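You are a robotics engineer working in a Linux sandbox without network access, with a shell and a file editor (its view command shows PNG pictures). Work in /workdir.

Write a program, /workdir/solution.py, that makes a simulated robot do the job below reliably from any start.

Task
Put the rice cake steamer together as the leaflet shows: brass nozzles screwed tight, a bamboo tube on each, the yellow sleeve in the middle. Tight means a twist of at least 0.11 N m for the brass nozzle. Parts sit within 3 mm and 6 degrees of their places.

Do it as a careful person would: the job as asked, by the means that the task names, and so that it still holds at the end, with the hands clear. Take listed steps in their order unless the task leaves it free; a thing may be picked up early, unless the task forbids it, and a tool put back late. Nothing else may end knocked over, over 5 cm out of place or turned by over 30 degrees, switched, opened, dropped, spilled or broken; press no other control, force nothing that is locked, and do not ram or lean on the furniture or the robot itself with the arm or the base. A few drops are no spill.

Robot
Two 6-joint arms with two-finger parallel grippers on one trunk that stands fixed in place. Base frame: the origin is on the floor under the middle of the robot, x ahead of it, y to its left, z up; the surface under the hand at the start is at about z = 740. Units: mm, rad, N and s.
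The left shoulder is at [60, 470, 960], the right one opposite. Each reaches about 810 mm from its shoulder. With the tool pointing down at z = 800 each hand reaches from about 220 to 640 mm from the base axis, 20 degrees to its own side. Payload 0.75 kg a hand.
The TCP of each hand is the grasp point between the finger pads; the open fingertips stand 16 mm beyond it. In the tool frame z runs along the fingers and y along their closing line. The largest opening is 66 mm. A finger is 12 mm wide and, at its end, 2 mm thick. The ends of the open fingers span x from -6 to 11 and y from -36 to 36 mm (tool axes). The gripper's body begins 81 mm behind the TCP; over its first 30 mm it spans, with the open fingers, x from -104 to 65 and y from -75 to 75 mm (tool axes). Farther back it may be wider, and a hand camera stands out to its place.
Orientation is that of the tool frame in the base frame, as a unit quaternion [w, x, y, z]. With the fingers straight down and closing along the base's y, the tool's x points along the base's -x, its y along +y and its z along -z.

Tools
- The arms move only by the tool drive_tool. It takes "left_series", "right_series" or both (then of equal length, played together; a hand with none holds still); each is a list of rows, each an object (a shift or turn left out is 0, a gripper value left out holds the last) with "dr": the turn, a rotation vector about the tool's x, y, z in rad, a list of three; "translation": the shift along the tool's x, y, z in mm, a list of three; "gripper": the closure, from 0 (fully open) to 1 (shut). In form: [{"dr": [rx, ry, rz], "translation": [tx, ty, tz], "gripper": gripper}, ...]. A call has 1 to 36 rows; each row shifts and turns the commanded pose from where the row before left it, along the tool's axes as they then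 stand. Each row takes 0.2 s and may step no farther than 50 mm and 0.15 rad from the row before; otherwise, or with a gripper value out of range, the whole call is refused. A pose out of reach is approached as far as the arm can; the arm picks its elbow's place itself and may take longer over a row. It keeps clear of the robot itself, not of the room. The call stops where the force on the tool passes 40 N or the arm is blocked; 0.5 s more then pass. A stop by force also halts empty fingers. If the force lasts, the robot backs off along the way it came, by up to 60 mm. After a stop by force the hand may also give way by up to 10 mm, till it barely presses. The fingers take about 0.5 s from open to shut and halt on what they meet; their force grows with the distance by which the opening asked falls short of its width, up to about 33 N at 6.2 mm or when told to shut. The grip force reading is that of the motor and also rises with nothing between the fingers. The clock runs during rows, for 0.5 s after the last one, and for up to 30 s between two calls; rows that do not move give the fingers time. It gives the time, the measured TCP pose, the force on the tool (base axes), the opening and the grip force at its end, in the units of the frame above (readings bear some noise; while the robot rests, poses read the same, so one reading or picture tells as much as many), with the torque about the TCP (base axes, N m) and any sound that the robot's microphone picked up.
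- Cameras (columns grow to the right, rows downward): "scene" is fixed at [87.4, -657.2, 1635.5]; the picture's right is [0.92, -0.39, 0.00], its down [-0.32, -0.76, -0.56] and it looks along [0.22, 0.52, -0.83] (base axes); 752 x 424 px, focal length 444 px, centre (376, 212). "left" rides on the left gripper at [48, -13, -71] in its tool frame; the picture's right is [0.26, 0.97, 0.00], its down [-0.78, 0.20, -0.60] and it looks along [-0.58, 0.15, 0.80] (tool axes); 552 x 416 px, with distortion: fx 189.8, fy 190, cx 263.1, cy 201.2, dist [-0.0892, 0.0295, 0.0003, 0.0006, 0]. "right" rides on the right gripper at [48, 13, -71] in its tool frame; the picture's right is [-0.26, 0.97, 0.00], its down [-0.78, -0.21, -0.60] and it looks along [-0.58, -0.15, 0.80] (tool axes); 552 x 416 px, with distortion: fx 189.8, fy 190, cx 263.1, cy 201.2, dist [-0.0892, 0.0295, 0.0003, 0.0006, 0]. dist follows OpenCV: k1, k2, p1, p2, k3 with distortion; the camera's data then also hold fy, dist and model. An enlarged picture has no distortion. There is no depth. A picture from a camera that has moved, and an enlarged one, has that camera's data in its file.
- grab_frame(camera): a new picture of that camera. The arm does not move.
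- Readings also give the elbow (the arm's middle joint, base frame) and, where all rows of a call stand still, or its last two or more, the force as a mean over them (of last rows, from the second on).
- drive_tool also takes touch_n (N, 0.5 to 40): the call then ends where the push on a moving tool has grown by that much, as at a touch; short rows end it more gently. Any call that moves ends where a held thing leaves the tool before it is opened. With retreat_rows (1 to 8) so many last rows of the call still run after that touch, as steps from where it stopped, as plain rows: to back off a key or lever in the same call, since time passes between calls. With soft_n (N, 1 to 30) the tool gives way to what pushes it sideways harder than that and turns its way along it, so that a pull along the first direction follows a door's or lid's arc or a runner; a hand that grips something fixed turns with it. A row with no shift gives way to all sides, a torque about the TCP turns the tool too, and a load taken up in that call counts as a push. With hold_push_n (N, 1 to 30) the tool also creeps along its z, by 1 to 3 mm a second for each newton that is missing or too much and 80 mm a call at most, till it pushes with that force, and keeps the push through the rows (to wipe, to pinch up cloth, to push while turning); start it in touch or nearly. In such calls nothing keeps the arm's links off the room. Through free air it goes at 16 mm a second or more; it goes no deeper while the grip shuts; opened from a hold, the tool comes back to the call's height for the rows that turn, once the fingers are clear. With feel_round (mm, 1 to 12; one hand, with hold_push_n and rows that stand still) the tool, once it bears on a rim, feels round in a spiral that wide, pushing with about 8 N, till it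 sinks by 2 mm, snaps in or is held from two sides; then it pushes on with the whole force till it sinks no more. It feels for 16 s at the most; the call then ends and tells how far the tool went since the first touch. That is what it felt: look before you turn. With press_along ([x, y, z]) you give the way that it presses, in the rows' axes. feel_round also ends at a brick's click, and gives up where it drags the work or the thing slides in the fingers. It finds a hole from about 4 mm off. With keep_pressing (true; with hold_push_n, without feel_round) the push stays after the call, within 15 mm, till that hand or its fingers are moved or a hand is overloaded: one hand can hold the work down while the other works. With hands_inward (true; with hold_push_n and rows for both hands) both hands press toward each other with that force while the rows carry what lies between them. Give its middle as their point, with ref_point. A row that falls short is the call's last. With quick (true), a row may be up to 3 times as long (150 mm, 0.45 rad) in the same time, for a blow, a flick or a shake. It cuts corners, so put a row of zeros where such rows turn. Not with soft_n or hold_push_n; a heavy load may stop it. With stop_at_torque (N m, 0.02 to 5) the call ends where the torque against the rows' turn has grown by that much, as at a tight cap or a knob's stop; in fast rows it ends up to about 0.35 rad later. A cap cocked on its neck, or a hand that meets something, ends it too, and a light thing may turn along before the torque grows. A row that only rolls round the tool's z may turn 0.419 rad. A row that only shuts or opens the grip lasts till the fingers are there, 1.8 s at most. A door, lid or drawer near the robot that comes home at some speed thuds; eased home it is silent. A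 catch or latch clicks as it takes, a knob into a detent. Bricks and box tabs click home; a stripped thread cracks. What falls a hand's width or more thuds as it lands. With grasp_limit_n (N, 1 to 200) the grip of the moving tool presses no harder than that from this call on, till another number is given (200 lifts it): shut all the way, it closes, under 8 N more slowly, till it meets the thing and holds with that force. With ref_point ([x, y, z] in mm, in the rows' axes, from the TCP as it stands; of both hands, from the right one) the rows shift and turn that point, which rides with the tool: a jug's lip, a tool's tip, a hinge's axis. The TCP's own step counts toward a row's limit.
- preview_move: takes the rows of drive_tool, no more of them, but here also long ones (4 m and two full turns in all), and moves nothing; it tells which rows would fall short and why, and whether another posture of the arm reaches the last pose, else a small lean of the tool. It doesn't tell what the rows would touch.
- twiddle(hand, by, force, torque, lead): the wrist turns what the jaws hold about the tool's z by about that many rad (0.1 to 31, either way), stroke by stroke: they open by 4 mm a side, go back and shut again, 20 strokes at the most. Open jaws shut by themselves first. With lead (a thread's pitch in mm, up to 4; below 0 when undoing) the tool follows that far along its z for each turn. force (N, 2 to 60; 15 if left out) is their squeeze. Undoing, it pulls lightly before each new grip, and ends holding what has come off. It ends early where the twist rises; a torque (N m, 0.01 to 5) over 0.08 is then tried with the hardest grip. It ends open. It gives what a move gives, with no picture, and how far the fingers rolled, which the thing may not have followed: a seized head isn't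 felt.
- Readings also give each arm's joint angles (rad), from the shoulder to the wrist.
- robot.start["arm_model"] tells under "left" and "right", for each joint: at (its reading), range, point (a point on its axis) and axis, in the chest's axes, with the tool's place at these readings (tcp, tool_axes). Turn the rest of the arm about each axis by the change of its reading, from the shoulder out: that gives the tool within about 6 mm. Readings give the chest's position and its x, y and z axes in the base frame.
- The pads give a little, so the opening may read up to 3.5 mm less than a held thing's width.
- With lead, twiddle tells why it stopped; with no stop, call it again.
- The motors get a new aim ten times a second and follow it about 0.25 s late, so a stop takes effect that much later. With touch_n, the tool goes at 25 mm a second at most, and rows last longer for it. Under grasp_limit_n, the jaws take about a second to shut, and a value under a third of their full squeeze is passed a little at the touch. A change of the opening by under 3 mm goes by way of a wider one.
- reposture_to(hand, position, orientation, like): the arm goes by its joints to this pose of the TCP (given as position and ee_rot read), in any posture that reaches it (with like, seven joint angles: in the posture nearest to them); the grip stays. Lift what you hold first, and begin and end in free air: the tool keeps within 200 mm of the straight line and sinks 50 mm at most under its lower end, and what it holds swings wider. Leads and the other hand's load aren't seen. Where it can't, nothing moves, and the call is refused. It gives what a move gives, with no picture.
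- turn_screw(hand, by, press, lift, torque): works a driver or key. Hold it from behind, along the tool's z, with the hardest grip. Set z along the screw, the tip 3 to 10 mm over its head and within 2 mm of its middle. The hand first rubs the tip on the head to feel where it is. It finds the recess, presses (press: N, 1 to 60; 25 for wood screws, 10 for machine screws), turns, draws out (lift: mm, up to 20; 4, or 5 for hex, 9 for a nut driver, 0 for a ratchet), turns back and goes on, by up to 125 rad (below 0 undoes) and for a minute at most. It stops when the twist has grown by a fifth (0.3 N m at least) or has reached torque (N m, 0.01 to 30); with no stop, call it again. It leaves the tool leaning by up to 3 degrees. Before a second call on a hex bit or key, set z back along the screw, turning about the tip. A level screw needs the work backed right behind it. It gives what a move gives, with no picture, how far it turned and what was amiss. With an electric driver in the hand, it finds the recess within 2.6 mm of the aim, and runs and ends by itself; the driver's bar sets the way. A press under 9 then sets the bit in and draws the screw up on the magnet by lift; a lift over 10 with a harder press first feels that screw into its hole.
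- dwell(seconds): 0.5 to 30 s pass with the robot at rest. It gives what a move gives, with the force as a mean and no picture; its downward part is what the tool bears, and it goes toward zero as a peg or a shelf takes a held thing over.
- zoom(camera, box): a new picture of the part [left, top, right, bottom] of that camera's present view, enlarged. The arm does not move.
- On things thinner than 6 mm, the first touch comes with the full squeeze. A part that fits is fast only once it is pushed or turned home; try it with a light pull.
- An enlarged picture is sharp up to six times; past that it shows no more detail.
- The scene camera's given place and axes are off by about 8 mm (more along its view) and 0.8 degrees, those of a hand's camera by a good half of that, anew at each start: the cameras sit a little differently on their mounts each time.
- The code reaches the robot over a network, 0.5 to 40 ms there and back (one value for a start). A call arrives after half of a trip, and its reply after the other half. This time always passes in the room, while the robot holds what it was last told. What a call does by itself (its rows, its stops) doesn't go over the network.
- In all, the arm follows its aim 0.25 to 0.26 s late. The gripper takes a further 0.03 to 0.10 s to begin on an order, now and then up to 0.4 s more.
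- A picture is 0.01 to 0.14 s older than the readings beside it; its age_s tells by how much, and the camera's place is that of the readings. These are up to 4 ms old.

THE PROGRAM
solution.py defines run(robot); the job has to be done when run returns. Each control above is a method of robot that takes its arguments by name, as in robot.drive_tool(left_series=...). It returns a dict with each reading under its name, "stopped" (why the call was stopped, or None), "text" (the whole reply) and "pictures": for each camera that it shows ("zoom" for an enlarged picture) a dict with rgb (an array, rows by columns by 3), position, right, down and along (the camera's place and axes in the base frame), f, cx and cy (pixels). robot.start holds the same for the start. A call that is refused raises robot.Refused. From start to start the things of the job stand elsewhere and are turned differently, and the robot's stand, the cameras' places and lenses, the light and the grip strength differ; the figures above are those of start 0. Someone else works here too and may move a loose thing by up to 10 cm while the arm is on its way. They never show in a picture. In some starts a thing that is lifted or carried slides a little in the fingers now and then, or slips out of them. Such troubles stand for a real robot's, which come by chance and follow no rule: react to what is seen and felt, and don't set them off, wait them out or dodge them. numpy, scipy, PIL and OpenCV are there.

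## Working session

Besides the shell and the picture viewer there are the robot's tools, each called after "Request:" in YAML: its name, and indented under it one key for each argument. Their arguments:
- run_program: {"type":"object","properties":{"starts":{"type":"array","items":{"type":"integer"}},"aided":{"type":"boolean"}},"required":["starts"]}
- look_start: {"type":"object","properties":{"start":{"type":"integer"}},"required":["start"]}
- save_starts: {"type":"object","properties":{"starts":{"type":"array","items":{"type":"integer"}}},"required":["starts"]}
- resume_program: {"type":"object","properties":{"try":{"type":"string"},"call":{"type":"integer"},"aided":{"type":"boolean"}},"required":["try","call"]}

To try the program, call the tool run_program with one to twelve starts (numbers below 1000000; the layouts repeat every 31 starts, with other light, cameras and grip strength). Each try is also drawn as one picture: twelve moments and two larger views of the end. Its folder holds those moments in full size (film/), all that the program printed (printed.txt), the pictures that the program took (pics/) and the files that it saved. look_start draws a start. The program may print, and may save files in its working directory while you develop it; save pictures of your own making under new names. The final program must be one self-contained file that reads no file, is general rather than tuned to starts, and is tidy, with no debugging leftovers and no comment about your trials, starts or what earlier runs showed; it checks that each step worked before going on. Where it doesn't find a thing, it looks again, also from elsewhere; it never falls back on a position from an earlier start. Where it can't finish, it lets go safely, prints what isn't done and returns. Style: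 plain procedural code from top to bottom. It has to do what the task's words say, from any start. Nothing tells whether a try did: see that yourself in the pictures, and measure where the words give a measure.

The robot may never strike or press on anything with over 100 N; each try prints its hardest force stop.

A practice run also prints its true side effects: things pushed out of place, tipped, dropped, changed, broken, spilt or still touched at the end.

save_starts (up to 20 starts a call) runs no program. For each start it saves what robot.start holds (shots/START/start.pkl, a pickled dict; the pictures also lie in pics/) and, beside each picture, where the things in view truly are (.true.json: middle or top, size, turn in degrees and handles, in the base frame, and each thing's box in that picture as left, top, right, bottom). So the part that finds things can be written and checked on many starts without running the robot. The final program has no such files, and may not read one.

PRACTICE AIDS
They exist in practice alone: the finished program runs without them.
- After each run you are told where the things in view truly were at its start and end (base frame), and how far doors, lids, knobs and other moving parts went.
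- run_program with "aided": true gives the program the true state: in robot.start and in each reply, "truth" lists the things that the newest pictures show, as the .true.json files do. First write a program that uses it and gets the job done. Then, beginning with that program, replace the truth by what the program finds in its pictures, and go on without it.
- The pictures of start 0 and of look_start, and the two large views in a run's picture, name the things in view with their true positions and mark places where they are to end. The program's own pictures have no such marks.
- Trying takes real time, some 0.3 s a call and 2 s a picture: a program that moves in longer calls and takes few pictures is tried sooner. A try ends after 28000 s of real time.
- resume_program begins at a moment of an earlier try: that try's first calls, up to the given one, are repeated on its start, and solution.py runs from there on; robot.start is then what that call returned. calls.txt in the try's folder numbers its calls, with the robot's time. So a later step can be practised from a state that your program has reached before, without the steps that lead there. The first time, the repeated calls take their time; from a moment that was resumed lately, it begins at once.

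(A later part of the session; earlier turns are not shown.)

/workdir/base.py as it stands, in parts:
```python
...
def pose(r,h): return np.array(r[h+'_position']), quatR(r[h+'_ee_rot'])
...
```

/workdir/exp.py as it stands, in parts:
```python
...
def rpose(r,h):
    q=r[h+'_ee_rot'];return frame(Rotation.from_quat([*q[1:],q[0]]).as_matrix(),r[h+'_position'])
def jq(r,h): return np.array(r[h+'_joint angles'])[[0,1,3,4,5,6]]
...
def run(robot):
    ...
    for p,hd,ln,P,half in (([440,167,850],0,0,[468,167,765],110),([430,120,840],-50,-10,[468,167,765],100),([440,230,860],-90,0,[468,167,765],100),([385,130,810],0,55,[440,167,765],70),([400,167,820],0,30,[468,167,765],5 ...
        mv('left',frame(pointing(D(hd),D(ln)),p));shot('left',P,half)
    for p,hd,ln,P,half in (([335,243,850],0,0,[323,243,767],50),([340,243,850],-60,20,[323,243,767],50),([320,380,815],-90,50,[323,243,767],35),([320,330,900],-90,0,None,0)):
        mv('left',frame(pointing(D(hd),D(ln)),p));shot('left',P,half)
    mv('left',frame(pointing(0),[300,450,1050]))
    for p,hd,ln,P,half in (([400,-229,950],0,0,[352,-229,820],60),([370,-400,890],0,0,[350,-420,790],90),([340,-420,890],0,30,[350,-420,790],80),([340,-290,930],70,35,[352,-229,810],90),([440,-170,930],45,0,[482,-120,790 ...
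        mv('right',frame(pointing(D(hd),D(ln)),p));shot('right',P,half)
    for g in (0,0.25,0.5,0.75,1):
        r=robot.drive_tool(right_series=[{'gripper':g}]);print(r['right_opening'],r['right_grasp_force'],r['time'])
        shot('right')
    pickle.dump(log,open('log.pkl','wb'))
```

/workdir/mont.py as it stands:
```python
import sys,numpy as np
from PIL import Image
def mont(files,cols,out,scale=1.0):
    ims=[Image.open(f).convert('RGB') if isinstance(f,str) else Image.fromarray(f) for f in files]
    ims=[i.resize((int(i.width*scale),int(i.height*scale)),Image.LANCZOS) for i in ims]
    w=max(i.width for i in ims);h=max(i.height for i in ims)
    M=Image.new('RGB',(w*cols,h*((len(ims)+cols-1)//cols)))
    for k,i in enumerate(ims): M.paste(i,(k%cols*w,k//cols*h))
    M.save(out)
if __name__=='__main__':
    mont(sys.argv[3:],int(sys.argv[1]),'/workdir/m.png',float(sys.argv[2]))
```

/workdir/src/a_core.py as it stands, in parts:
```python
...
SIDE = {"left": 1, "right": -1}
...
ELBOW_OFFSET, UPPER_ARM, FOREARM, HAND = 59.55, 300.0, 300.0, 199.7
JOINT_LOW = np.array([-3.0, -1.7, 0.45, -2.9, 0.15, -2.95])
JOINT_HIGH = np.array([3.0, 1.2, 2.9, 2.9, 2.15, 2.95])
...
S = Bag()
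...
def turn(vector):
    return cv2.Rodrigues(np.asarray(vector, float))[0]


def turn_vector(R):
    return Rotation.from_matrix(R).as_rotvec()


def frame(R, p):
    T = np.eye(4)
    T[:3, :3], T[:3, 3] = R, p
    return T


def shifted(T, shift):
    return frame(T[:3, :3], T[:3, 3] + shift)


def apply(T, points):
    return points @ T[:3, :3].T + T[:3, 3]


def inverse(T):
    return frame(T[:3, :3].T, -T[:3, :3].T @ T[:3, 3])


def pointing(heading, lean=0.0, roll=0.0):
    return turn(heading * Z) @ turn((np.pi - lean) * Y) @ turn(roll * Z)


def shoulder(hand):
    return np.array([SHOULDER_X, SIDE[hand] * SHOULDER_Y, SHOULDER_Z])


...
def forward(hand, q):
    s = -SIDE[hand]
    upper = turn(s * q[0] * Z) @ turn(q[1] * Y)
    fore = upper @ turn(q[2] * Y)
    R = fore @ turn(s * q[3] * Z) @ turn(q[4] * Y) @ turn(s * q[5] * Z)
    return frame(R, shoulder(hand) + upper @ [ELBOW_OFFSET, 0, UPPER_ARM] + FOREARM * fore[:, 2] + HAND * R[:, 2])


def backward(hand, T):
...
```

Request:
run_program:
  starts: [0]
  aided: true

```text
start 0: the program ran to its end; ended at 91 s after 116 calls; force stops 0; side effects: none; picture: runs/005_start0/film.png
truly, at the start (base frame, mm): steamer boiler middle [482.0, -120.0, 772.0], turned -92.0 degrees; steamer lid middle [468.0, 167.0, 764.0], turned -91.0 degrees; bamboo tube middle [584.0, -67.0, 795.0], turned -109.0 degrees; red rattan sleeve middle [263.0, -498.0, 767.0], turned 151.0 degrees; bamboo tube middle [255.0, -321.0, 795.0], turned 163.0 degrees; yellow rattan sleeve middle [347.0, -390.0, 777.0], turned 43.0 degrees; bamboo tube middle [352.0, -229.0, 795.0], turned 83.0 degrees; green rattan sleeve middle [360.0, -456.0, 777.0], turned -171.0 degrees; brass nozzle middle [332.0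, 350.0, 757.0], turned 132.0 degrees; brass nozzle middle [313.0, 54.0, 767.0], turned -86.0 degrees; brass nozzle middle [323.0, 243.0, 767.0], turned -180.0 degrees; nozzle board middle [428.0, 168.0, 756.0], turned -91.0 degrees; tube board middle [391.0, -428.0, 756.0], turned -86.0 degrees
truly, at the end (base frame, mm): steamer boiler middle [482.0, -120.0, 772.0], turned -92.0 degrees; steamer lid middle [468.0, 167.0, 764.0], turned -91.0 degrees; bamboo tube middle [584.0, -67.0, 795.0], turned -109.0 degrees; red rattan sleeve middle [263.0, -498.0, 767.0], turned 151.0 degrees; bamboo tube middle [255.0, -321.0, 795.0], turned 163.0 degrees; yellow rattan sleeve middle [347.0, -390.0, 777.0], turned 43.0 degrees; bamboo tube middle [352.0, -229.0, 795.0], turned 83.0 degrees; green rattan sleeve middle [360.0, -456.0, 777.0], turned -171.0 degrees; brass nozzle middle [332.0, 350.0, 757.0], turned 132.0 degrees; brass nozzle middle [313.0, 54.0, 767.0], turned -86.0 degrees; brass nozzle middle [323.0, 243.0, 767.0], turned -180.0 degrees; steamer leaflet middle [745.0, -75.0, 873.0], turned -91.0 degrees; nozzle board middle [428.0, 168.0, 756.0], turned -91.0 degrees; tube board middle [391.0, -428.0, 756.0], turned -86.0 degrees
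.92 -13.09  -9.23   3.49   8.74] [-5.6, 5.9, -0.9] 
left [427. 167. 903.] e [ 0.9 -2.8 -7.8] eq [  0.62 -28.78  20.93  -9.92  -9.91   4.9 ] [6.1, -5.4, -1.2] 
[-0.3 -2.1 -7.7] [  0.16 -24.12  13.37  -9.94  -7.01   4.46]
[-0.4 -2.  -7.5] [  0.19 -23.42  12.9   -9.94  -7.23   4.49]
[-0.5 -1.9 -7.4] [  0.21 -22.84  12.27  -9.94  -7.18   4.52]
[-0.6 -1.8 -7.2] [ -0.07 -20.9    9.71  -9.17  -4.69   1.5 ]
left [440. 167. 850.] e [-0.2 -2.5  3.8] eq [-1.83  2.49  9.49 -6.54 -9.83  6.9 ] [0.7, -0.7, 2.7] 
left [430. 120. 840.] e [-1.7  0.2  1.6] eq [ 1.38  6.48 -6.77 -8.76 -0.98 -1.37] [-7.2, 7.0, 0.0] 
left [440. 230. 860.] e [-0.9 -1.6 -6.7] eq [ -2.34 -22.23  12.53  -4.43  -9.62  -3.06] [7.2, -5.4, -1.2] 
left [385. 130. 810.] e [-0.4 -0.2  2.8] eq [ 1.37 11.44 -5.21 -1.72  7.82 10.02] [-1.9, 5.2, 2.7] 
left [400. 167. 820.] e [-3.1  3.4 -8.5] eq [ -2.09 -16.23  -5.34   3.07  -3.12   1.97] [-0.1, -0.8, -4.1] 
left [440. 167. 900.] e [-1.1  0.2  1.6] eq [-1.48  8.01 -8.01  0.99  4.37 -5.79] [-6.5, 4.9, 0.1] 
left [335. 243. 850.] e [ 0.7 -1.4 -1.9] eq [ -0.5  -10.92   8.63  -2.94  -3.61   1.36] [5.2, -4.2, -2.3] 
left [340. 243. 850.] e [-0.4 -3.  -1.2] eq [ -5.58 -10.03  10.36  -2.3   -8.56  -3.78] [4.4, -4.2, -1.4] 
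left [320. 380. 815.] e [-2.  -5.7  2.2] eq [-10.16   3.02 -12.55 -26.39  -7.07  10.12] [-3.4, -1.1, 1.9] 
left [320. 330. 900.] e [-2.7 -1.  -1.3] eq [  3.85   2.67  -8.41 -19.69   4.82  14.64] [-2.3, 0.4, -1.9] 
left [ 300.  450. 1050.] e [-1.3 -1.4 -6.7] eq [  6.32  -7.08 -16.8  -15.13   8.92  17.09] [0.1, 0.2, -3.6] 
right [ 400. -229.  950.] e [-3.7 -1.4  1.6] eq [  1.63  12.71 -12.83  -8.74  -1.34   6.16] [-4.1, -3.0, -0.2] 
right [ 370. -400.  890.] e [-0.8  2.9 -3.1] eq [ -4.38 -10.62   1.1   -9.77   1.1    3.14] [4.9, 0.9, -1.5] 
right [ 340. -420.  890.] e [ 0.3  1.9 -2. ] eq [  1.37 -10.16   3.07 -27.75   5.23  11.63] [4.3, 0.7, -1.3] 
right [ 340. -290.  930.] e [-2.3 -0.3 -0.2] eq [  1.89   6.82 -10.45 -11.79   1.26   7.41] [-4.3, -1.6, 0.2] 
right [ 440. -170.  930.] e [-2.   0.3  1.6] eq [-0.1   9.08 -9.56 -7.35  4.58  2.09] [-5.0, -3.9, 0.4] 
right [ 480. -170.  930.] e [-2.2  1.7  1.8] eq [-3.91  6.2  -4.71 -3.29  0.84  0.57] [-6.9, -4.6, -0.7] 
right [ 480. -230.  900.] e [-0.3  1.7 -6.5] eq [ -2.38 -15.75   2.6   -4.07   3.08   3.64] [6.7, 2.5, -0.6] 
right [ 480. -120.  960.] e [-2.6 -0.9  0.6] eq [ -0.56  10.17 -13.97  -3.99   7.32   0.82] [-4.1, -4.8, 0.3] 
66.2 0.2 82.8
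50.3 0.0 84.5
33.1 0.0 86.4
16.2 0.1 88.4
0.0 26.0 90.3
```

```bash
cd /workdir; cut -c1-260 runs/005_start0/printed.txt | head -40; python3 mont.py 3 1 $(ls runs/005_start0/pics/*zoom.png | head -8)
```

```text
560 [0.   0.73 0.98 0.   1.43 0.  ] every row is in reach
570 [0.   0.78 0.89 0.   1.47 0.  ] every row is in reach
575 [0.   0.81 0.84 0.   1.49 0.  ] every row is in reach
580 [0.   0.84 0.78 0.   1.52 0.  ] every row is in reach
585 [0.   0.87 0.72 0.   1.55 0.  ] every row is in reach
590 [0.   0.91 0.66 0.   1.58 0.  ] every row is in reach
595 [0.   0.95 0.58 0.   1.62 0.  ] every row is in reach
600 [0.   1.   0.48 0.   1.66 0.  ] every row is in reach
604 [0.   1.06 0.36 0.   1.72 0.  ] every row is in reach
right [ 300. -450. 1050.] e [ 1.   0.4 -1.5] eq [ 5.79 -8.56  1.87 -8.59 -0.67  8.11] [5.4, 0.1, 1.9] 
left [430. 170. 930.] e [-0.7 -0.6  4. ] eq [  0.74   4.25   6.77  -6.49 -10.64  -1.03] [-0.1, 0.3, 2.4] 
left [430. 170. 910.] e [ 1.1 -2.3  6.7] eq [  0.66   5.31  14.48  -7.38 -10.51   3.88] [0.4, -1.1, 2.3] 
left [430. 170. 905.] e [ 1.1 -2.4  6.3] eq [ 0.97  6.72 10.78 -8.6  -5.63  4.68] [0.9, -0.8, 2.2] 
left [430. 170. 907.] e [ 1.1 -2.4  4. ] eq [ 0.97  4.24  6.86 -8.6   0.77  4.68] [-1.1, 1.5, 1.5] 
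left [430. 170. 909.] e [ 0.3 -1.8  2.1] eq [ 1.04  1.34  5.07 -8.96 -0.85  4.84] [-1.1, 1.1, -0.3] 
left [430. 170. 911.] e [-0.4 -1.  -0.2] eq [ 0.49 -1.03  1.   -6.61  0.39  3.57] [-2.2, 2.2, 0.1] 
left [430. 170. 913.] e [-1.3 -0.5 -1.9] eq [-0.04 -2.37 -2.71 -6.22  0.99  2.9 ] [-3.4, 2.5, -0.8] 
left [430. 170. 933.] e [ -2.1   0.1 -11.7] eq [  0.65 -21.75  -4.72  -8.02   1.57   3.78] [-1.7, -0.4, -3.9] 
left [430. 170. 903.] e [ 1.5 -2.6  6.6] eq [ 1.17  5.68 13.57 -8.61 -7.38  4.91] [1.0, -1.3, 1.7] 
left [450. 190. 903.] e [-0.8  0.8  0.6] eq [ 4.07  3.54 -3.87 -9.31 -0.95  1.75] [-5.0, 5.1, -0.5] 
left [449. 189. 903.] e [0.3 1.7 0.6] eq [ 6.93  2.31 -1.81 -9.31 -1.78  4.61] [-5.1, 3.8, -0.2] 
left [448. 188. 903.] e [0.  0.8 0.3] eq [ 5.04  1.06 -0.76 -9.31 -1.57  9.05] [-3.5, 3.0, -0.3] 
left [447. 187. 903.] e [0.3 0.5 0.4] eq [ 4.9  -0.2   1.72 -9.32 -2.75  8.9 ] [-3.9, 2.5, -0.1] 
left [427. 167. 903.] e [ 0.5 -2.3 -2.2] eq [  0.54 -11.98  12.34  -9.04  -5.52   8.93] [4.3, -3.9, 1.1] 
left [447. 147. 903.] e [-1.3  2.2  0.7] eq [  5.26   8.92 -13.09  -9.23   3.49   8.74] [-5.6, 5.9, -0.9] 
left [427. 167. 903.] e [ 0.9 -2.8 -7.8] eq [  0.62 -28.78  20.93  -9.92  -9.91   4.9 ] [6.1, -5.4, -1.2] 
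[-0.3 -2.1 -7.7] [  0.16 -24.12  13.37  -9.94  -7.01   4.46]
[-0.4 -2.  -7.5] [  0.19 -23.42  12.9   -9.94  -7.23   4.49]
[-0.5 -1.9 -7.4] [  0.21 -22.84  12.27  -9.94  -7.18   4.52]
[-0.6 -1.8 -7.2] [ -0.07 -20.9    9.71  -9.17  -4.69   1.5 ]
left [440. 167. 850.] e [-0.2 -2.5  3.8] eq [-1.83  2.49  9.49 -6.54 -9.83  6.9 ] [0.7, -0.7, 2.7] 
left [430. 120. 840.] e [-1.7  0.2  1.6] eq [ 1.38  6.48 -6.77 -8.76 -0.98 -1.37] [-7.2, 7.0, 0.0] 
left [440. 230. 860.] e [-0.9 -1.6 -6.7] eq [ -2.34 -22.23  12.53  -4.43  -9.62  -3.06] [7.2, -5.4, -1.2] 
left [385. 130. 810.] e [-0.4 -0.2  2.8] eq [ 1.37 11.44 -5.21 -1.72  7.82 10.02] [-1.9, 5.2, 2.7] 
left [400. 167. 820.] e [-3.1  3.4 -8.5] eq [ -2.09 -16.23  -5.34   3.07  -3.12   1.97] [-0.1, -0.8, -4.1] 
left [440. 167. 900.] e [-1.1  0.2  1.6] eq [-1.48  8.01 -8.01  0.99  4.37 -5.79] [-6.5, 4.9, 0.1] 
left [335. 243. 850.] e [ 0.7 -1.4 -1.9] eq [ -0.5  -10.92   8.63  -2.94  -3.61   1.36] [5.2, -4.2, -2.3] 
left [340. 243. 850.] e [-0.4 -3.  -1.2] eq [ -5.58 -10.03  10.36  -2.3   -8.56  -3.78] [4.4, -4.2, -1.4] 
left [320. 380. 815.] e [-2.  -5.7  2.2] eq [-10.16   3.02 -12.55 -26.39  -7.07  10.12] [-3.4, -1.1, 1.9] 
left [320. 330. 900.] e [-2.7 -1.  -1.3] eq [  3.85   2.67  -8.41 -19.69   4.82  14.64] [-2.3, 0.4, -1.9] 
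```

View /workdir/m.png

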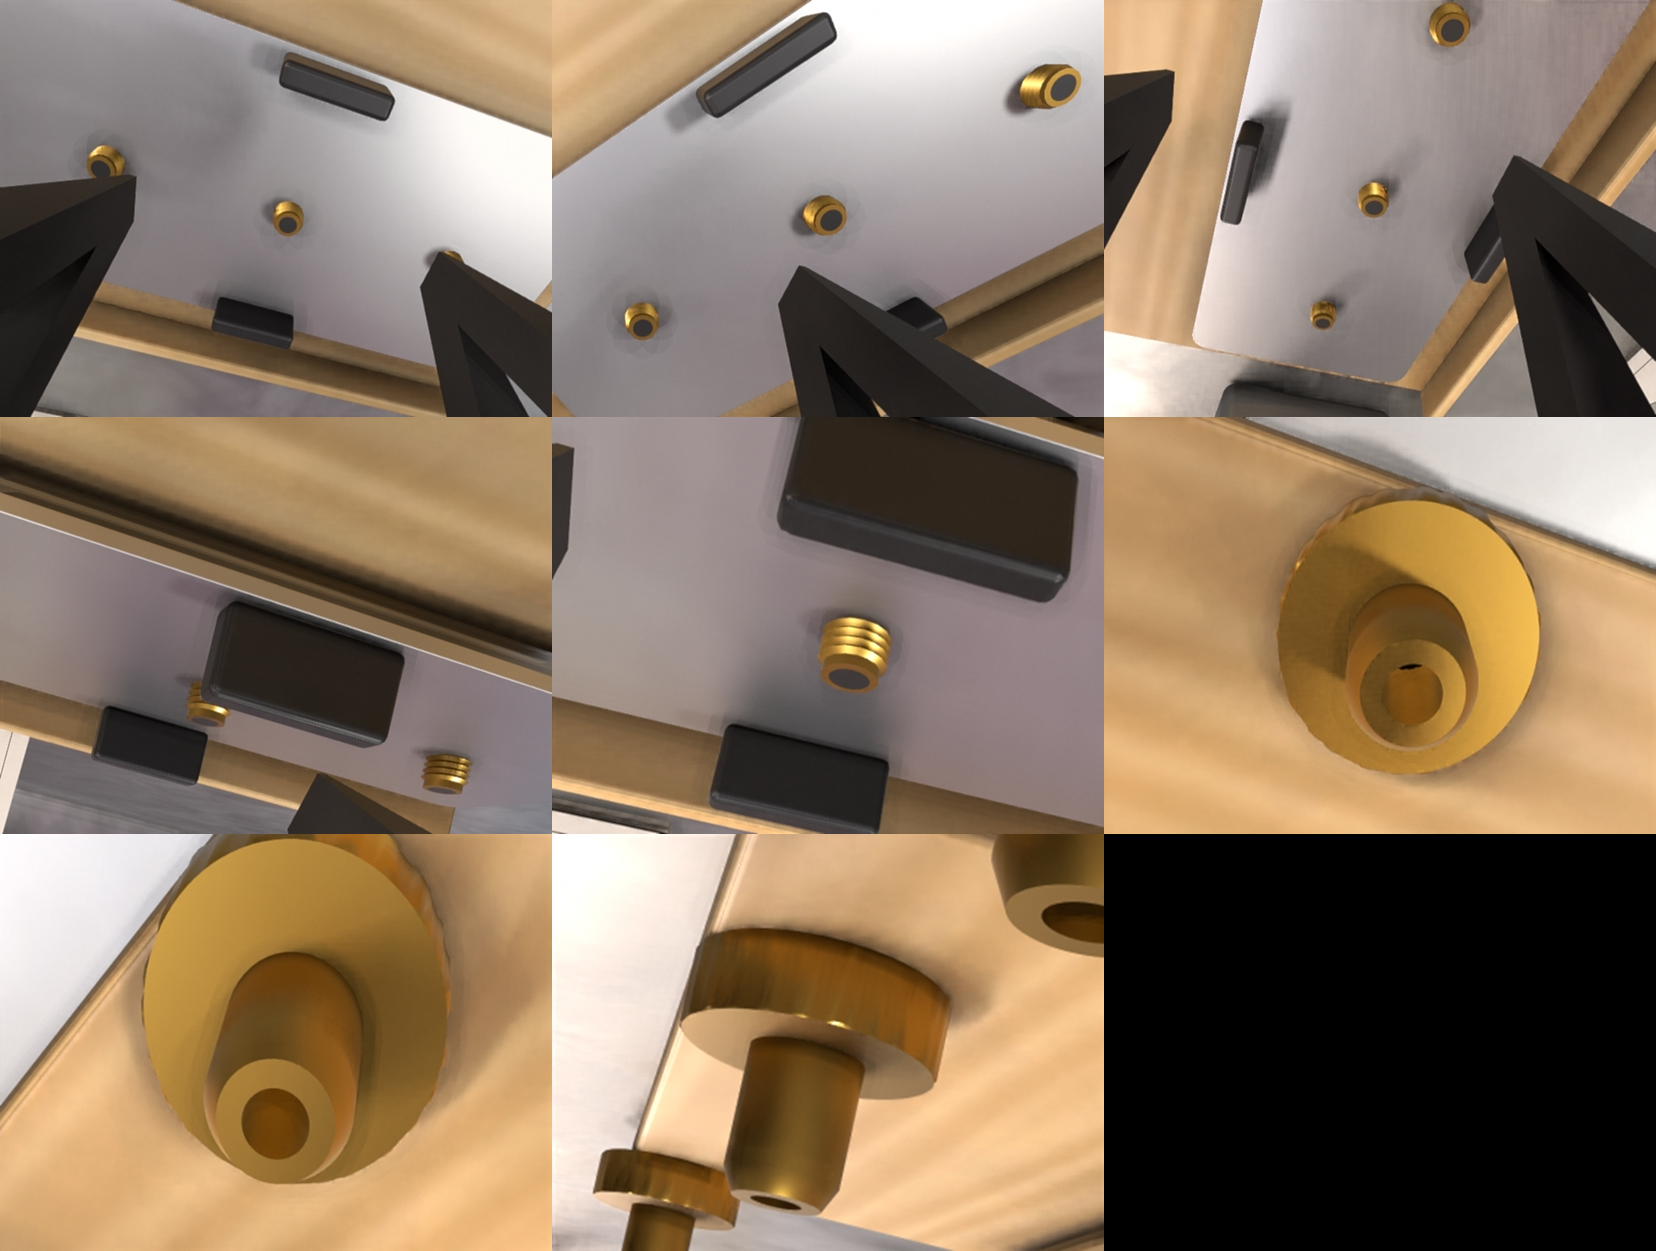

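```bash
cd /workdir; python3 mont.py 3 1 $(ls runs/005_start0/pics/*zoom.png | tail -8)  $(ls runs/005_start0/pics/*right.png | tail -1)
```

```text
(no output)
```

View /workdir/m.png

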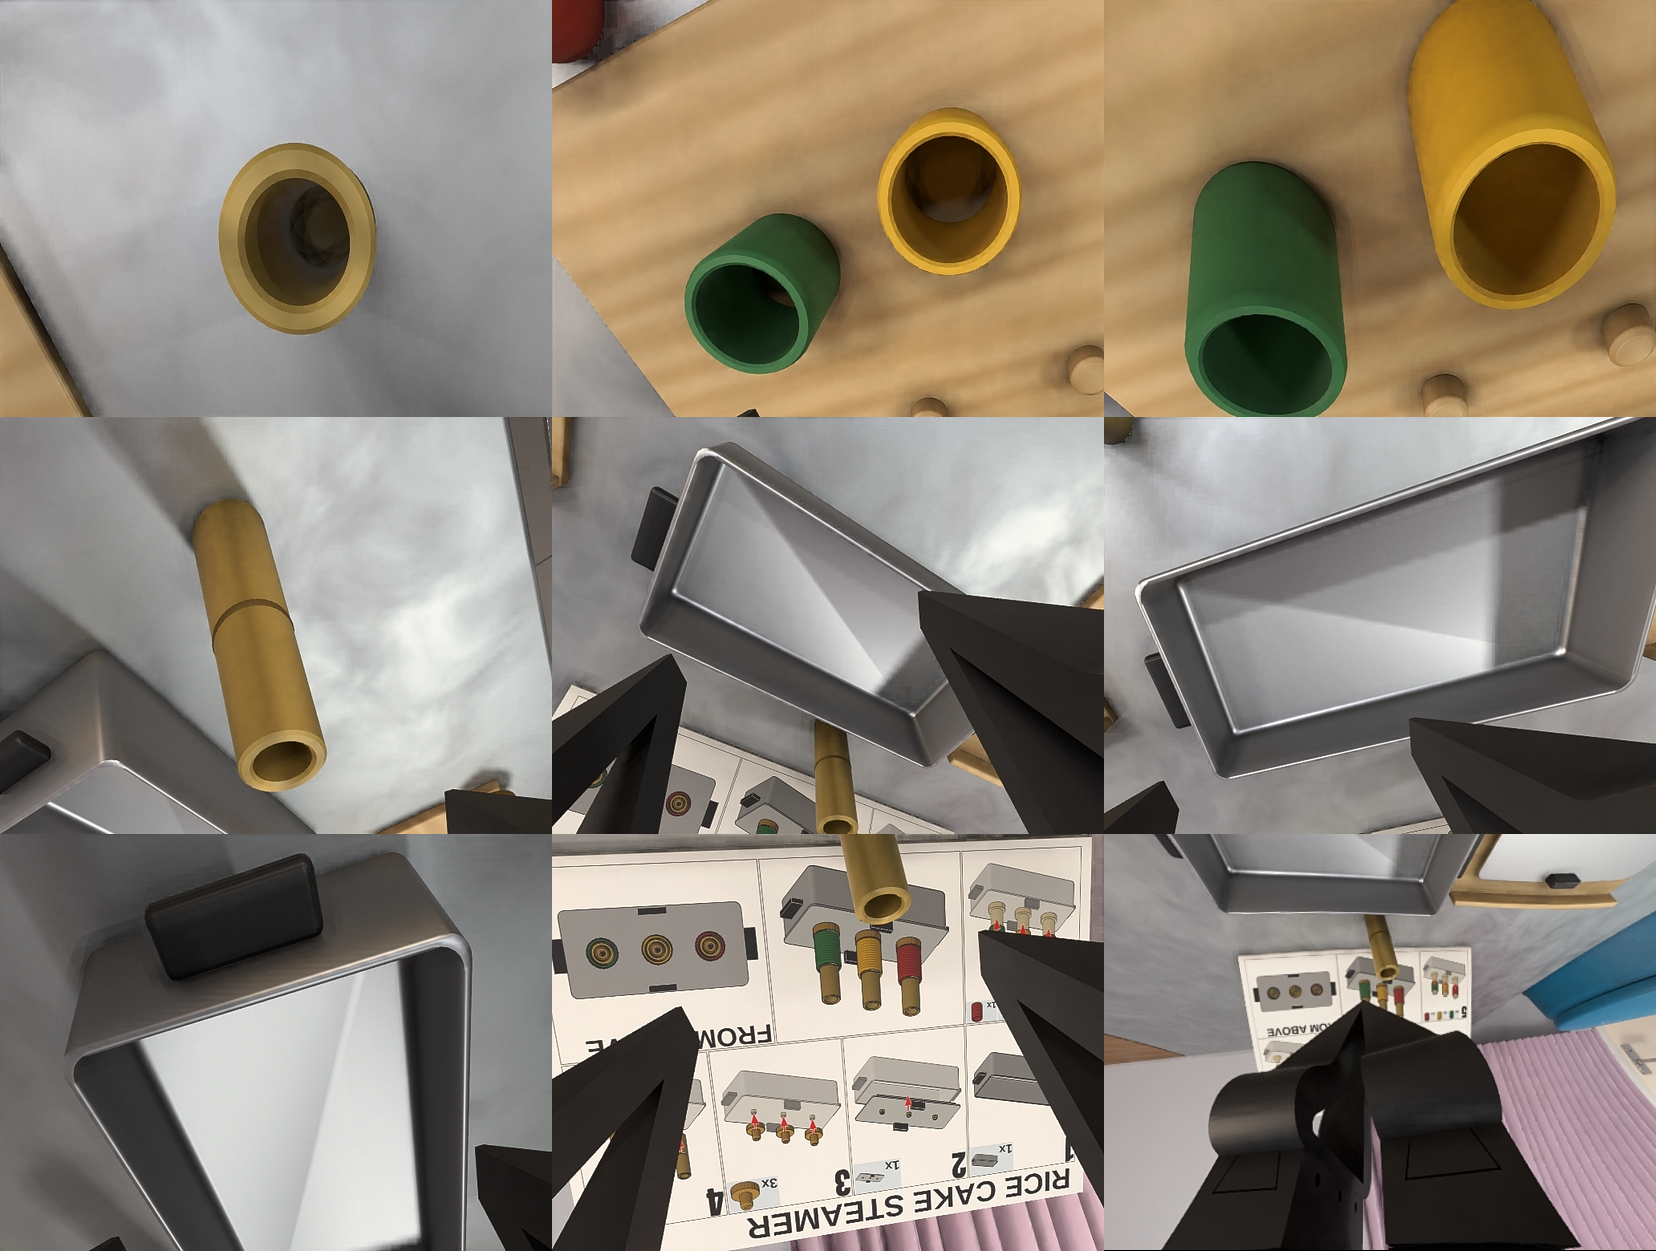

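```bash
cd /workdir
cat > t_f.py <<'E'
import pickle,numpy as np,cv2
from mont import mont
log=pickle.load(open('runs/005_start0/log.pkl','rb'))
fr=[g['pictures']['right']['rgb'] for h,r,g in log if h=='right' and 'right' in g['pictures']]
def br(a): return (255*np.clip(a/160,0,1)**0.6).astype(np.uint8)
def grid(a,k):
    a=cv2.resize(br(a),None,fx=k,fy=k,interpolation=cv2.INTER_CUBIC)
    for x in range(0,552,50): cv2.line(a,(int((x+.5)*k),0),(int((x+.5)*k),8),(255,0,0),1);cv2.putText(a,str(x),(int(x*k),22),0,.45,(255,0,0))
    for y in range(0,416,50): cv2.line(a,(0,int((y+.5)*k)),(8,int((y+.5)*k)),(255,0,0),1);cv2.putText(a,str(y),(10,int(y*k)+5),0,.45,(255,0,0))
    return a
med=np.percentile(np.array(fr[:9]),60,axis=0)
mont([grid(med,1.5),grid(fr[-4],1.5),grid(fr[-3],1.5),grid(fr[-2],1.5)],2,'m.png')
E
python3 t_f.py
```

```text
(no output)
```

View /workdir/m.png

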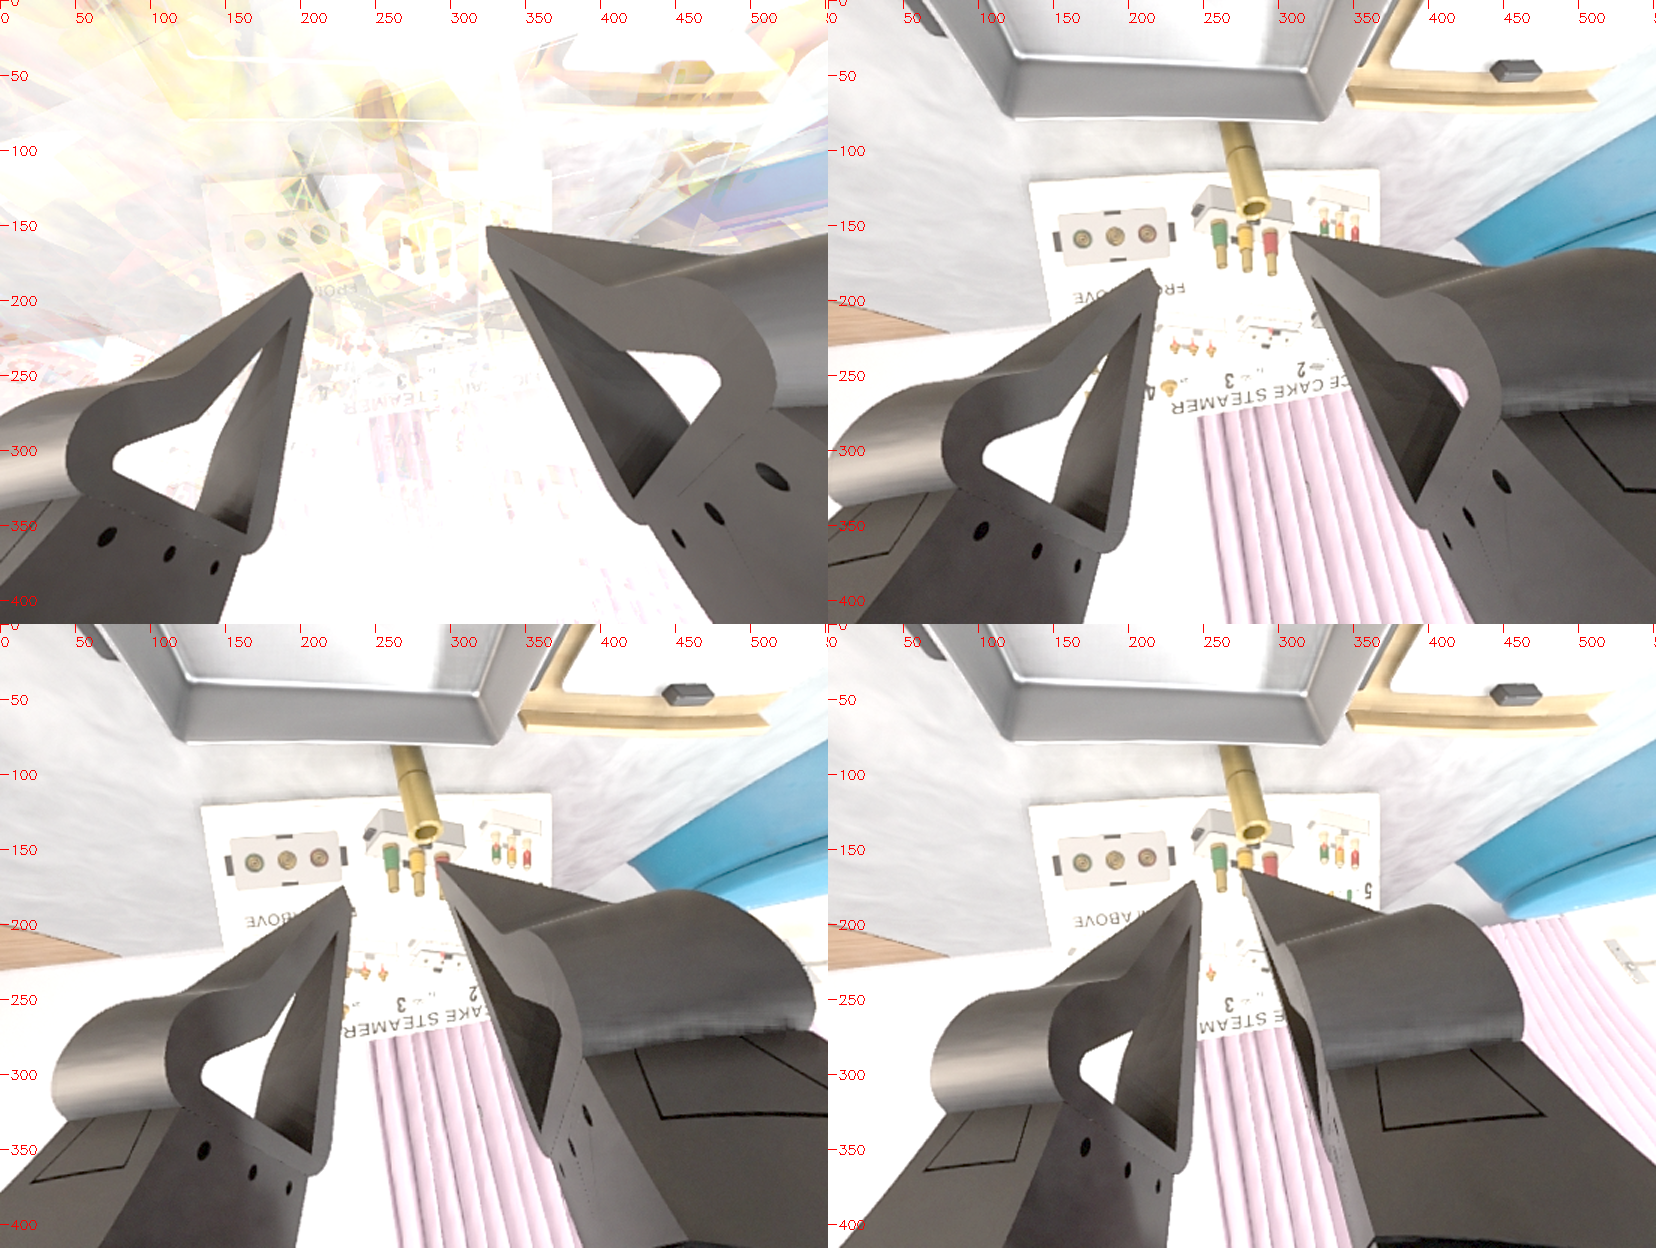

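```bash
cd /workdir; cat > t_f.py <<'E'
import pickle,numpy as np,cv2
from mont import mont
exec(open('src/a_core.py').read())
log=pickle.load(open('runs/005_start0/log.pkl','rb'))
fr=[(r['right_opening'],g['pictures']['right'],r) for h,r,g in log if h=='right' and 'right' in g['pictures']]
def br(a): return (255*np.clip(a/160,0,1)**0.6).astype(np.uint8)
def rpose(r,h):
    q=r[h+'_ee_rot'];return frame(Rotation.from_quat([*q[1:],q[0]]).as_matrix(),r[h+'_position'])
ims=[]
k=6
for w,c,r in (fr[-5],fr[-3]):
  for sg in(-1,1):
    C=inverse(rpose(r,'right'))@frame(np.array([c['right'],c['down'],c['along']]).T,c['position'])
    C[:3,3]+=[2.2,0.8,0]
    xs=np.arange(45,-45,-1/k);zs=np.arange(25,-85,-1/k)
    P=np.stack(np.broadcast_arrays(xs[None,:],sg*w/2,zs[:,None]),-1)
    K=np.array([[c['f'],0,c['cx']],[0,c['fy'],c['cy']],[0,0,1]])
    uv=cv2.projectPoints(apply(inverse(C),P.reshape(-1,3)),np.zeros(3),np.zeros(3),K,c['dist'])[0].reshape(*P.shape[:2],2).astype(np.float32)
    a=br(cv2.remap(c['rgb'],uv,None,cv2.INTER_CUBIC).astype(float))
    for x in range(-40,41,10): cv2.line(a,((45-x)*k,0),((45-x)*k,999),(255,0,0),1);cv2.putText(a,str(x),((45-x)*k,12),0,.4,(255,0,0))
    for z in range(-80,21,10): cv2.line(a,(0,(25-z)*k),(999,(25-z)*k),(255,0,0),1);cv2.putText(a,str(z),(0,(25-z)*k),0,.4,(255,0,0))
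    ims.append(a)
mont(ims[:3],3,'m.png')
E
python3 t_f.py
```

```text
(no output)
```

View /workdir/m.png

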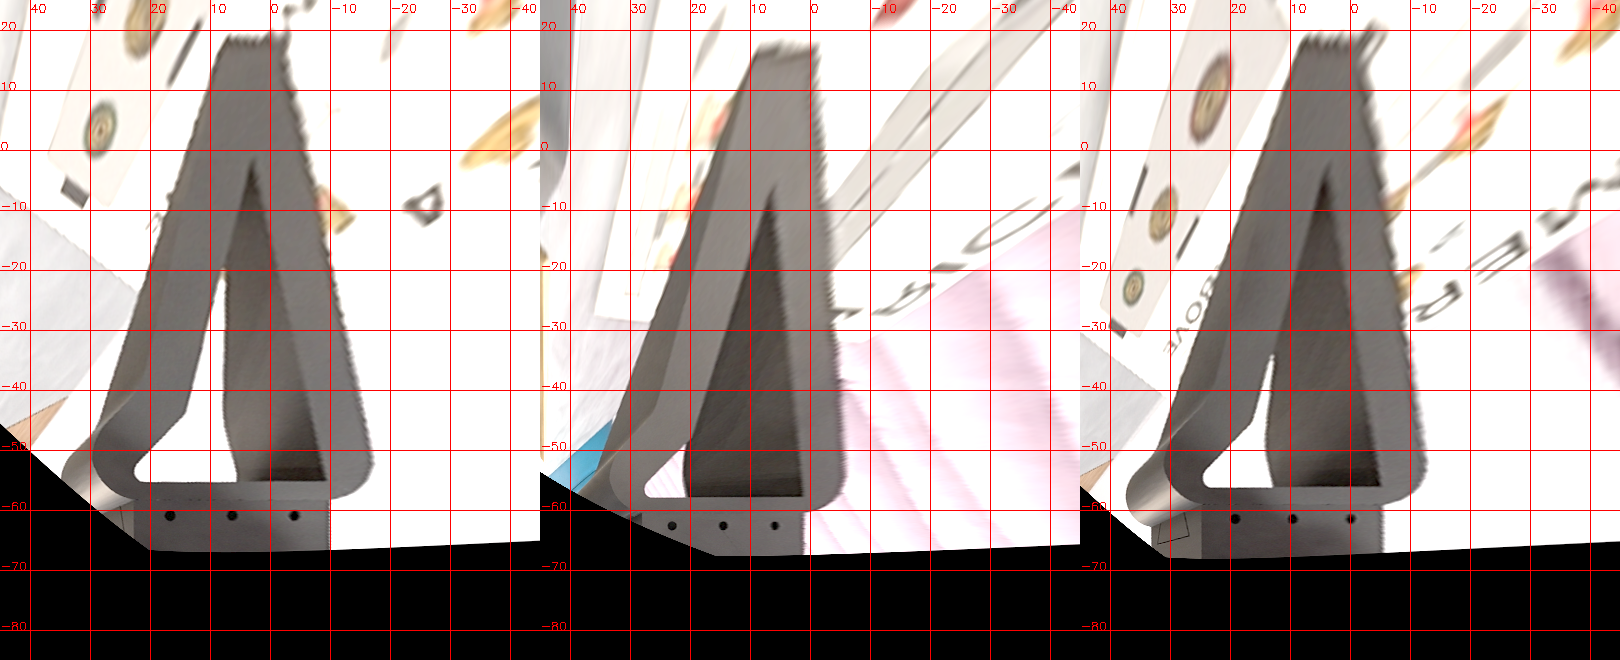

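```bash
cd /workdir; cat > src/b_move.py <<'E'


# ---------------------------------------------------------------- moving the arms

def read_pose(hand):
    w, x, y, z = S.reply[hand + "_ee_rot"]
    return frame(Rotation.from_quat([x, y, z, w]).as_matrix(), S.reply[hand + "_position"])


def joints(hand):
    """The motors' angles, refined by the finer reading of the tool's pose."""
    coarse = np.array(S.reply[hand + "_joint angles"])[[0, 1, 3, 4, 5, 6]]
    fine = backward(hand, read_pose(hand))
    return fine if fine is not None and np.abs(fine - coarse).max() < 0.02 else coarse


def tool(hand):
    """Where the tool truly is."""
    return forward(hand, joints(hand) + S.arm[hand].offsets)


def opening(hand):
    return S.reply[hand + "_opening"]


def reachable(hand, T):
    q = backward(hand, T)
    return q is not None and (q > JOINT_LOW).all() and (q < JOINT_HIGH).all()


def forget_aim(hand):
    """After a call that steered by itself, the aim is taken to lie where the arm stands."""
    arm = S.arm[hand]
    arm.aim, arm.middle, arm.way = joints(hand), np.zeros(6), np.zeros(6)


def row(A, B):
    D = inverse(A) @ B
    return {"translation": D[:3, 3].tolist(), "dr": turn_vector(D[:3, :3]).tolist()}


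def between(A, B, share):
    R = A[:3, :3] @ turn(share * turn_vector(A[:3, :3].T @ B[:3, :3]))
    return frame(R, A[:3, 3] + share * (B[:3, 3] - A[:3, 3]))


def gap(A, B):
    return np.linalg.norm(A[:3, 3] - B[:3, 3]), np.linalg.norm(turn_vector(A[:3, :3].T @ B[:3, :3]))


def follow(hand, poses, **options):
    """Drive through the poses. Each joint's aim leads by its friction band in the way that it moves."""
    arm = S.arm[hand]
    start = last = joints(hand)
    aim, way, rows = arm.aim, arm.way, []
    lead, turned = arm.aim - start, start
    for T in poses:
        q = backward(hand, T)
        if q is None:
            raise Trouble("a pose is out of reach")
        q = q - arm.offsets
        moving = np.abs(q - last) > JOINT_STILL
        flips = moving & (np.sign(q - last) != way)
        way = np.where(moving, np.sign(q - last), way)
        lead = np.where(flips, arm.middle + way * arm.band, lead)
        turned, last = np.where(flips, last, turned), np.where(moving, q, last)
        A, B = forward(hand, aim), forward(hand, last + lead)
        far, angle = gap(A, B)
        n = int(max(far / 48, angle / 0.145)) + 1
        rows += [row(between(A, B, k / n), between(A, B, (k + 1) / n)) for k in range(n)]
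        aim = last + lead
    for k in range(0, len(rows), 36):
        S.reply = S.robot.drive_tool(**{hand + "_series": rows[k:k + 36]}, **options)
        if S.reply["stopped"]:
            forget_aim(hand)
            return False
    q = joints(hand)
    moved = (q - turned) * way > 0.003
    arm.middle = np.where(moved, aim - q - way * arm.band, arm.middle)
    arm.aim, arm.way = aim, way
    return True


def eased(far, angle, speed):
    """Shares of a way, one for each row, that begin and end gently."""
    n = int(np.ceil(max(far / (0.2 * speed), angle / (0.2 * speed / 300), 1)))
    steps = np.ones(n) if n < 3 else np.r_[0.3, 0.7, np.ones(n - 2), 0.7, 0.3]
    return np.cumsum(steps) / steps.sum()


def line(hand, T, speed=120, **options):
    """Move straight to a pose."""
    A = tool(hand)
    return follow(hand, [between(A, T, s) for s in eased(*gap(A, T), speed)], **options)


def settle(hand, T, within=0.6, rounds=5):
    """Correct what the soft joints leave over."""
    for _ in range(rounds):
        far, angle = gap(tool(hand), T)
        if far < within and angle < 0.012:
            return
        follow(hand, [T])


def swing_path(hand, A, B, speed):
    """Poses from A to B with the wrist going round the shoulder, which keeps them in reach."""
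    ends = []
    for T in (A, B):
        w = T[:3, 3] - HAND * T[:3, 2] - shoulder(hand)
        waist = np.arctan2(w[1], w[0])
        lean = turn_vector(turn(-waist * Z) @ T[:3, :3] @ turn(np.pi * Y))
        z = turn(-waist * Z) @ T[:3, 2]
        tilt = np.cross(-Z, z)
        tilt *= np.arccos(np.clip(-z[2], -1, 1)) / max(np.linalg.norm(tilt), 1e-9)
        x = (turn(tilt).T @ turn(lean))[:, 0]
        ends.append(np.r_[waist, np.hypot(w[0], w[1]), w[2], tilt, np.arctan2(x[1], x[0])])
    far, angle = gap(A, B)
    poses = []
    for s in eased(far, max(angle, abs(ends[1][6] - ends[0][6]) * 0.8), speed):
        waist, out, up, *tilt, roll = ends[0] + s * (ends[1] - ends[0])
        R = turn(waist * Z) @ turn(tilt) @ turn(roll * Z) @ turn(np.pi * Y)
        poses.append(frame(R, shoulder(hand) + turn(waist * Z) @ [out, 0, up] + HAND * R[:, 2]))
    return poses


def swing(hand, T, speed=180):
    return follow(hand, swing_path(hand, tool(hand), T, speed))


def jaws(hand, width, **options):
    S.reply = S.robot.drive_tool(**{hand + "_series": [{"gripper": float(1 - width / WIDEST)}]}, **options)


def rest(seconds=0.5):
    S.reply = S.robot.dwell(seconds=seconds)
E
cat >> src/a_core.py <<'E'


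WIDEST = 66.0
JOINT_BAND = np.array([0.003, 0.012, 0.010, 0.007, 0.005, 0.005])
JOINT_STILL = np.array([0.0005, 0.0005, 0.0008, 0.002, 0.002, 0.004])


class Trouble(Exception):
    pass
E
cat > dev.py <<'E'


import pickle as _pk, time as _tm
np.set_printoptions(suppress=True,precision=2,linewidth=200)
class Logged:
    def __init__(s,robot):
        s.r=robot;s.start=robot.start;s.Refused=robot.Refused;s.n=0;s.truth=robot.start.get('truth');s.f=open('log.pkl','wb');s.put('start',{},robot.start)
    def put(s,name,k,r):
        r=dict(r)
        r['pictures']={c:{**p,'rgb':cv2.imencode('.png',p['rgb'],[cv2.IMWRITE_PNG_COMPRESSION,1])[1]} for c,p in r.get('pictures',{}).items()}
        _pk.dump((name,k,r),s.f);s.f.flush()
    def __getattr__(s,name):
        def f(**k):
            r=getattr(s.r,name)(**k);s.n+=1;s.put(name,k,r)
            if r.get('pictures') and 'truth' in r: s.truth=r['truth']
            return r
        return f
E
cat > exp.py <<'E'
def run(robot):
    S.robot=robot=Logged(robot);S.reply=robot.start
    S.arm={h:Bag(offsets=np.zeros(6),band=JOINT_BAND.copy()) for h in SIDE}
    for h in SIDE: forget_aim(h)
    D=np.radians
    park=lambda h:frame(pointing(0),[260,SIDE[h]*480,1060])
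    swing('right',park('right'))
    for h,s in SIDE.items():
        for x,y,z,hd,ln in ((340,80,960,-35,0),(455,40,960,-25,25),(440,200,990,15,25),(450,330,940,-20,25),(460,470,960,5,20),(330,480,980,20,5),(330,330,950,-50,5),(340,190,1000,25,0)):
            T=frame(pointing(D(hd*s),D(ln)),[x,y*s,z]);assert reachable(h,T),(x,y)
            swing(h,T);print(h,'e',tool(h)[:3,3]-T[:3,3]);rest()
            robot.grab_frame(camera=h)
        T=frame(pointing(-0.5*s),[430,s*230,930]);swing(h,T)
        for d in ([0,0,-20],[3,0,0],[0,3,0],[-2,-2,0],[0,0,3],[0,0,-15],[20,0,0],[0,-2,0]):
            T=shifted(T,d);line(h,T);e=[tool(h)[:3,3]-T[:3,3]]
            for k in range(4):
                if np.linalg.norm(e[-1])<0.6: break
                follow(h,[T]);e.append(tool(h)[:3,3]-T[:3,3])
            print(d,np.round(e,1).tolist(),round(gap(tool(h),T)[1],3))
            rest();robot.grab_frame(camera=h)
        for w in (38,20,66):
            jaws(h,w);rest();robot.grab_frame(camera=h)
        swing(h,park(h))
E
cat src/a_core.py src/b_move.py dev.py exp.py > solution.py
```

```text
(no output)
```

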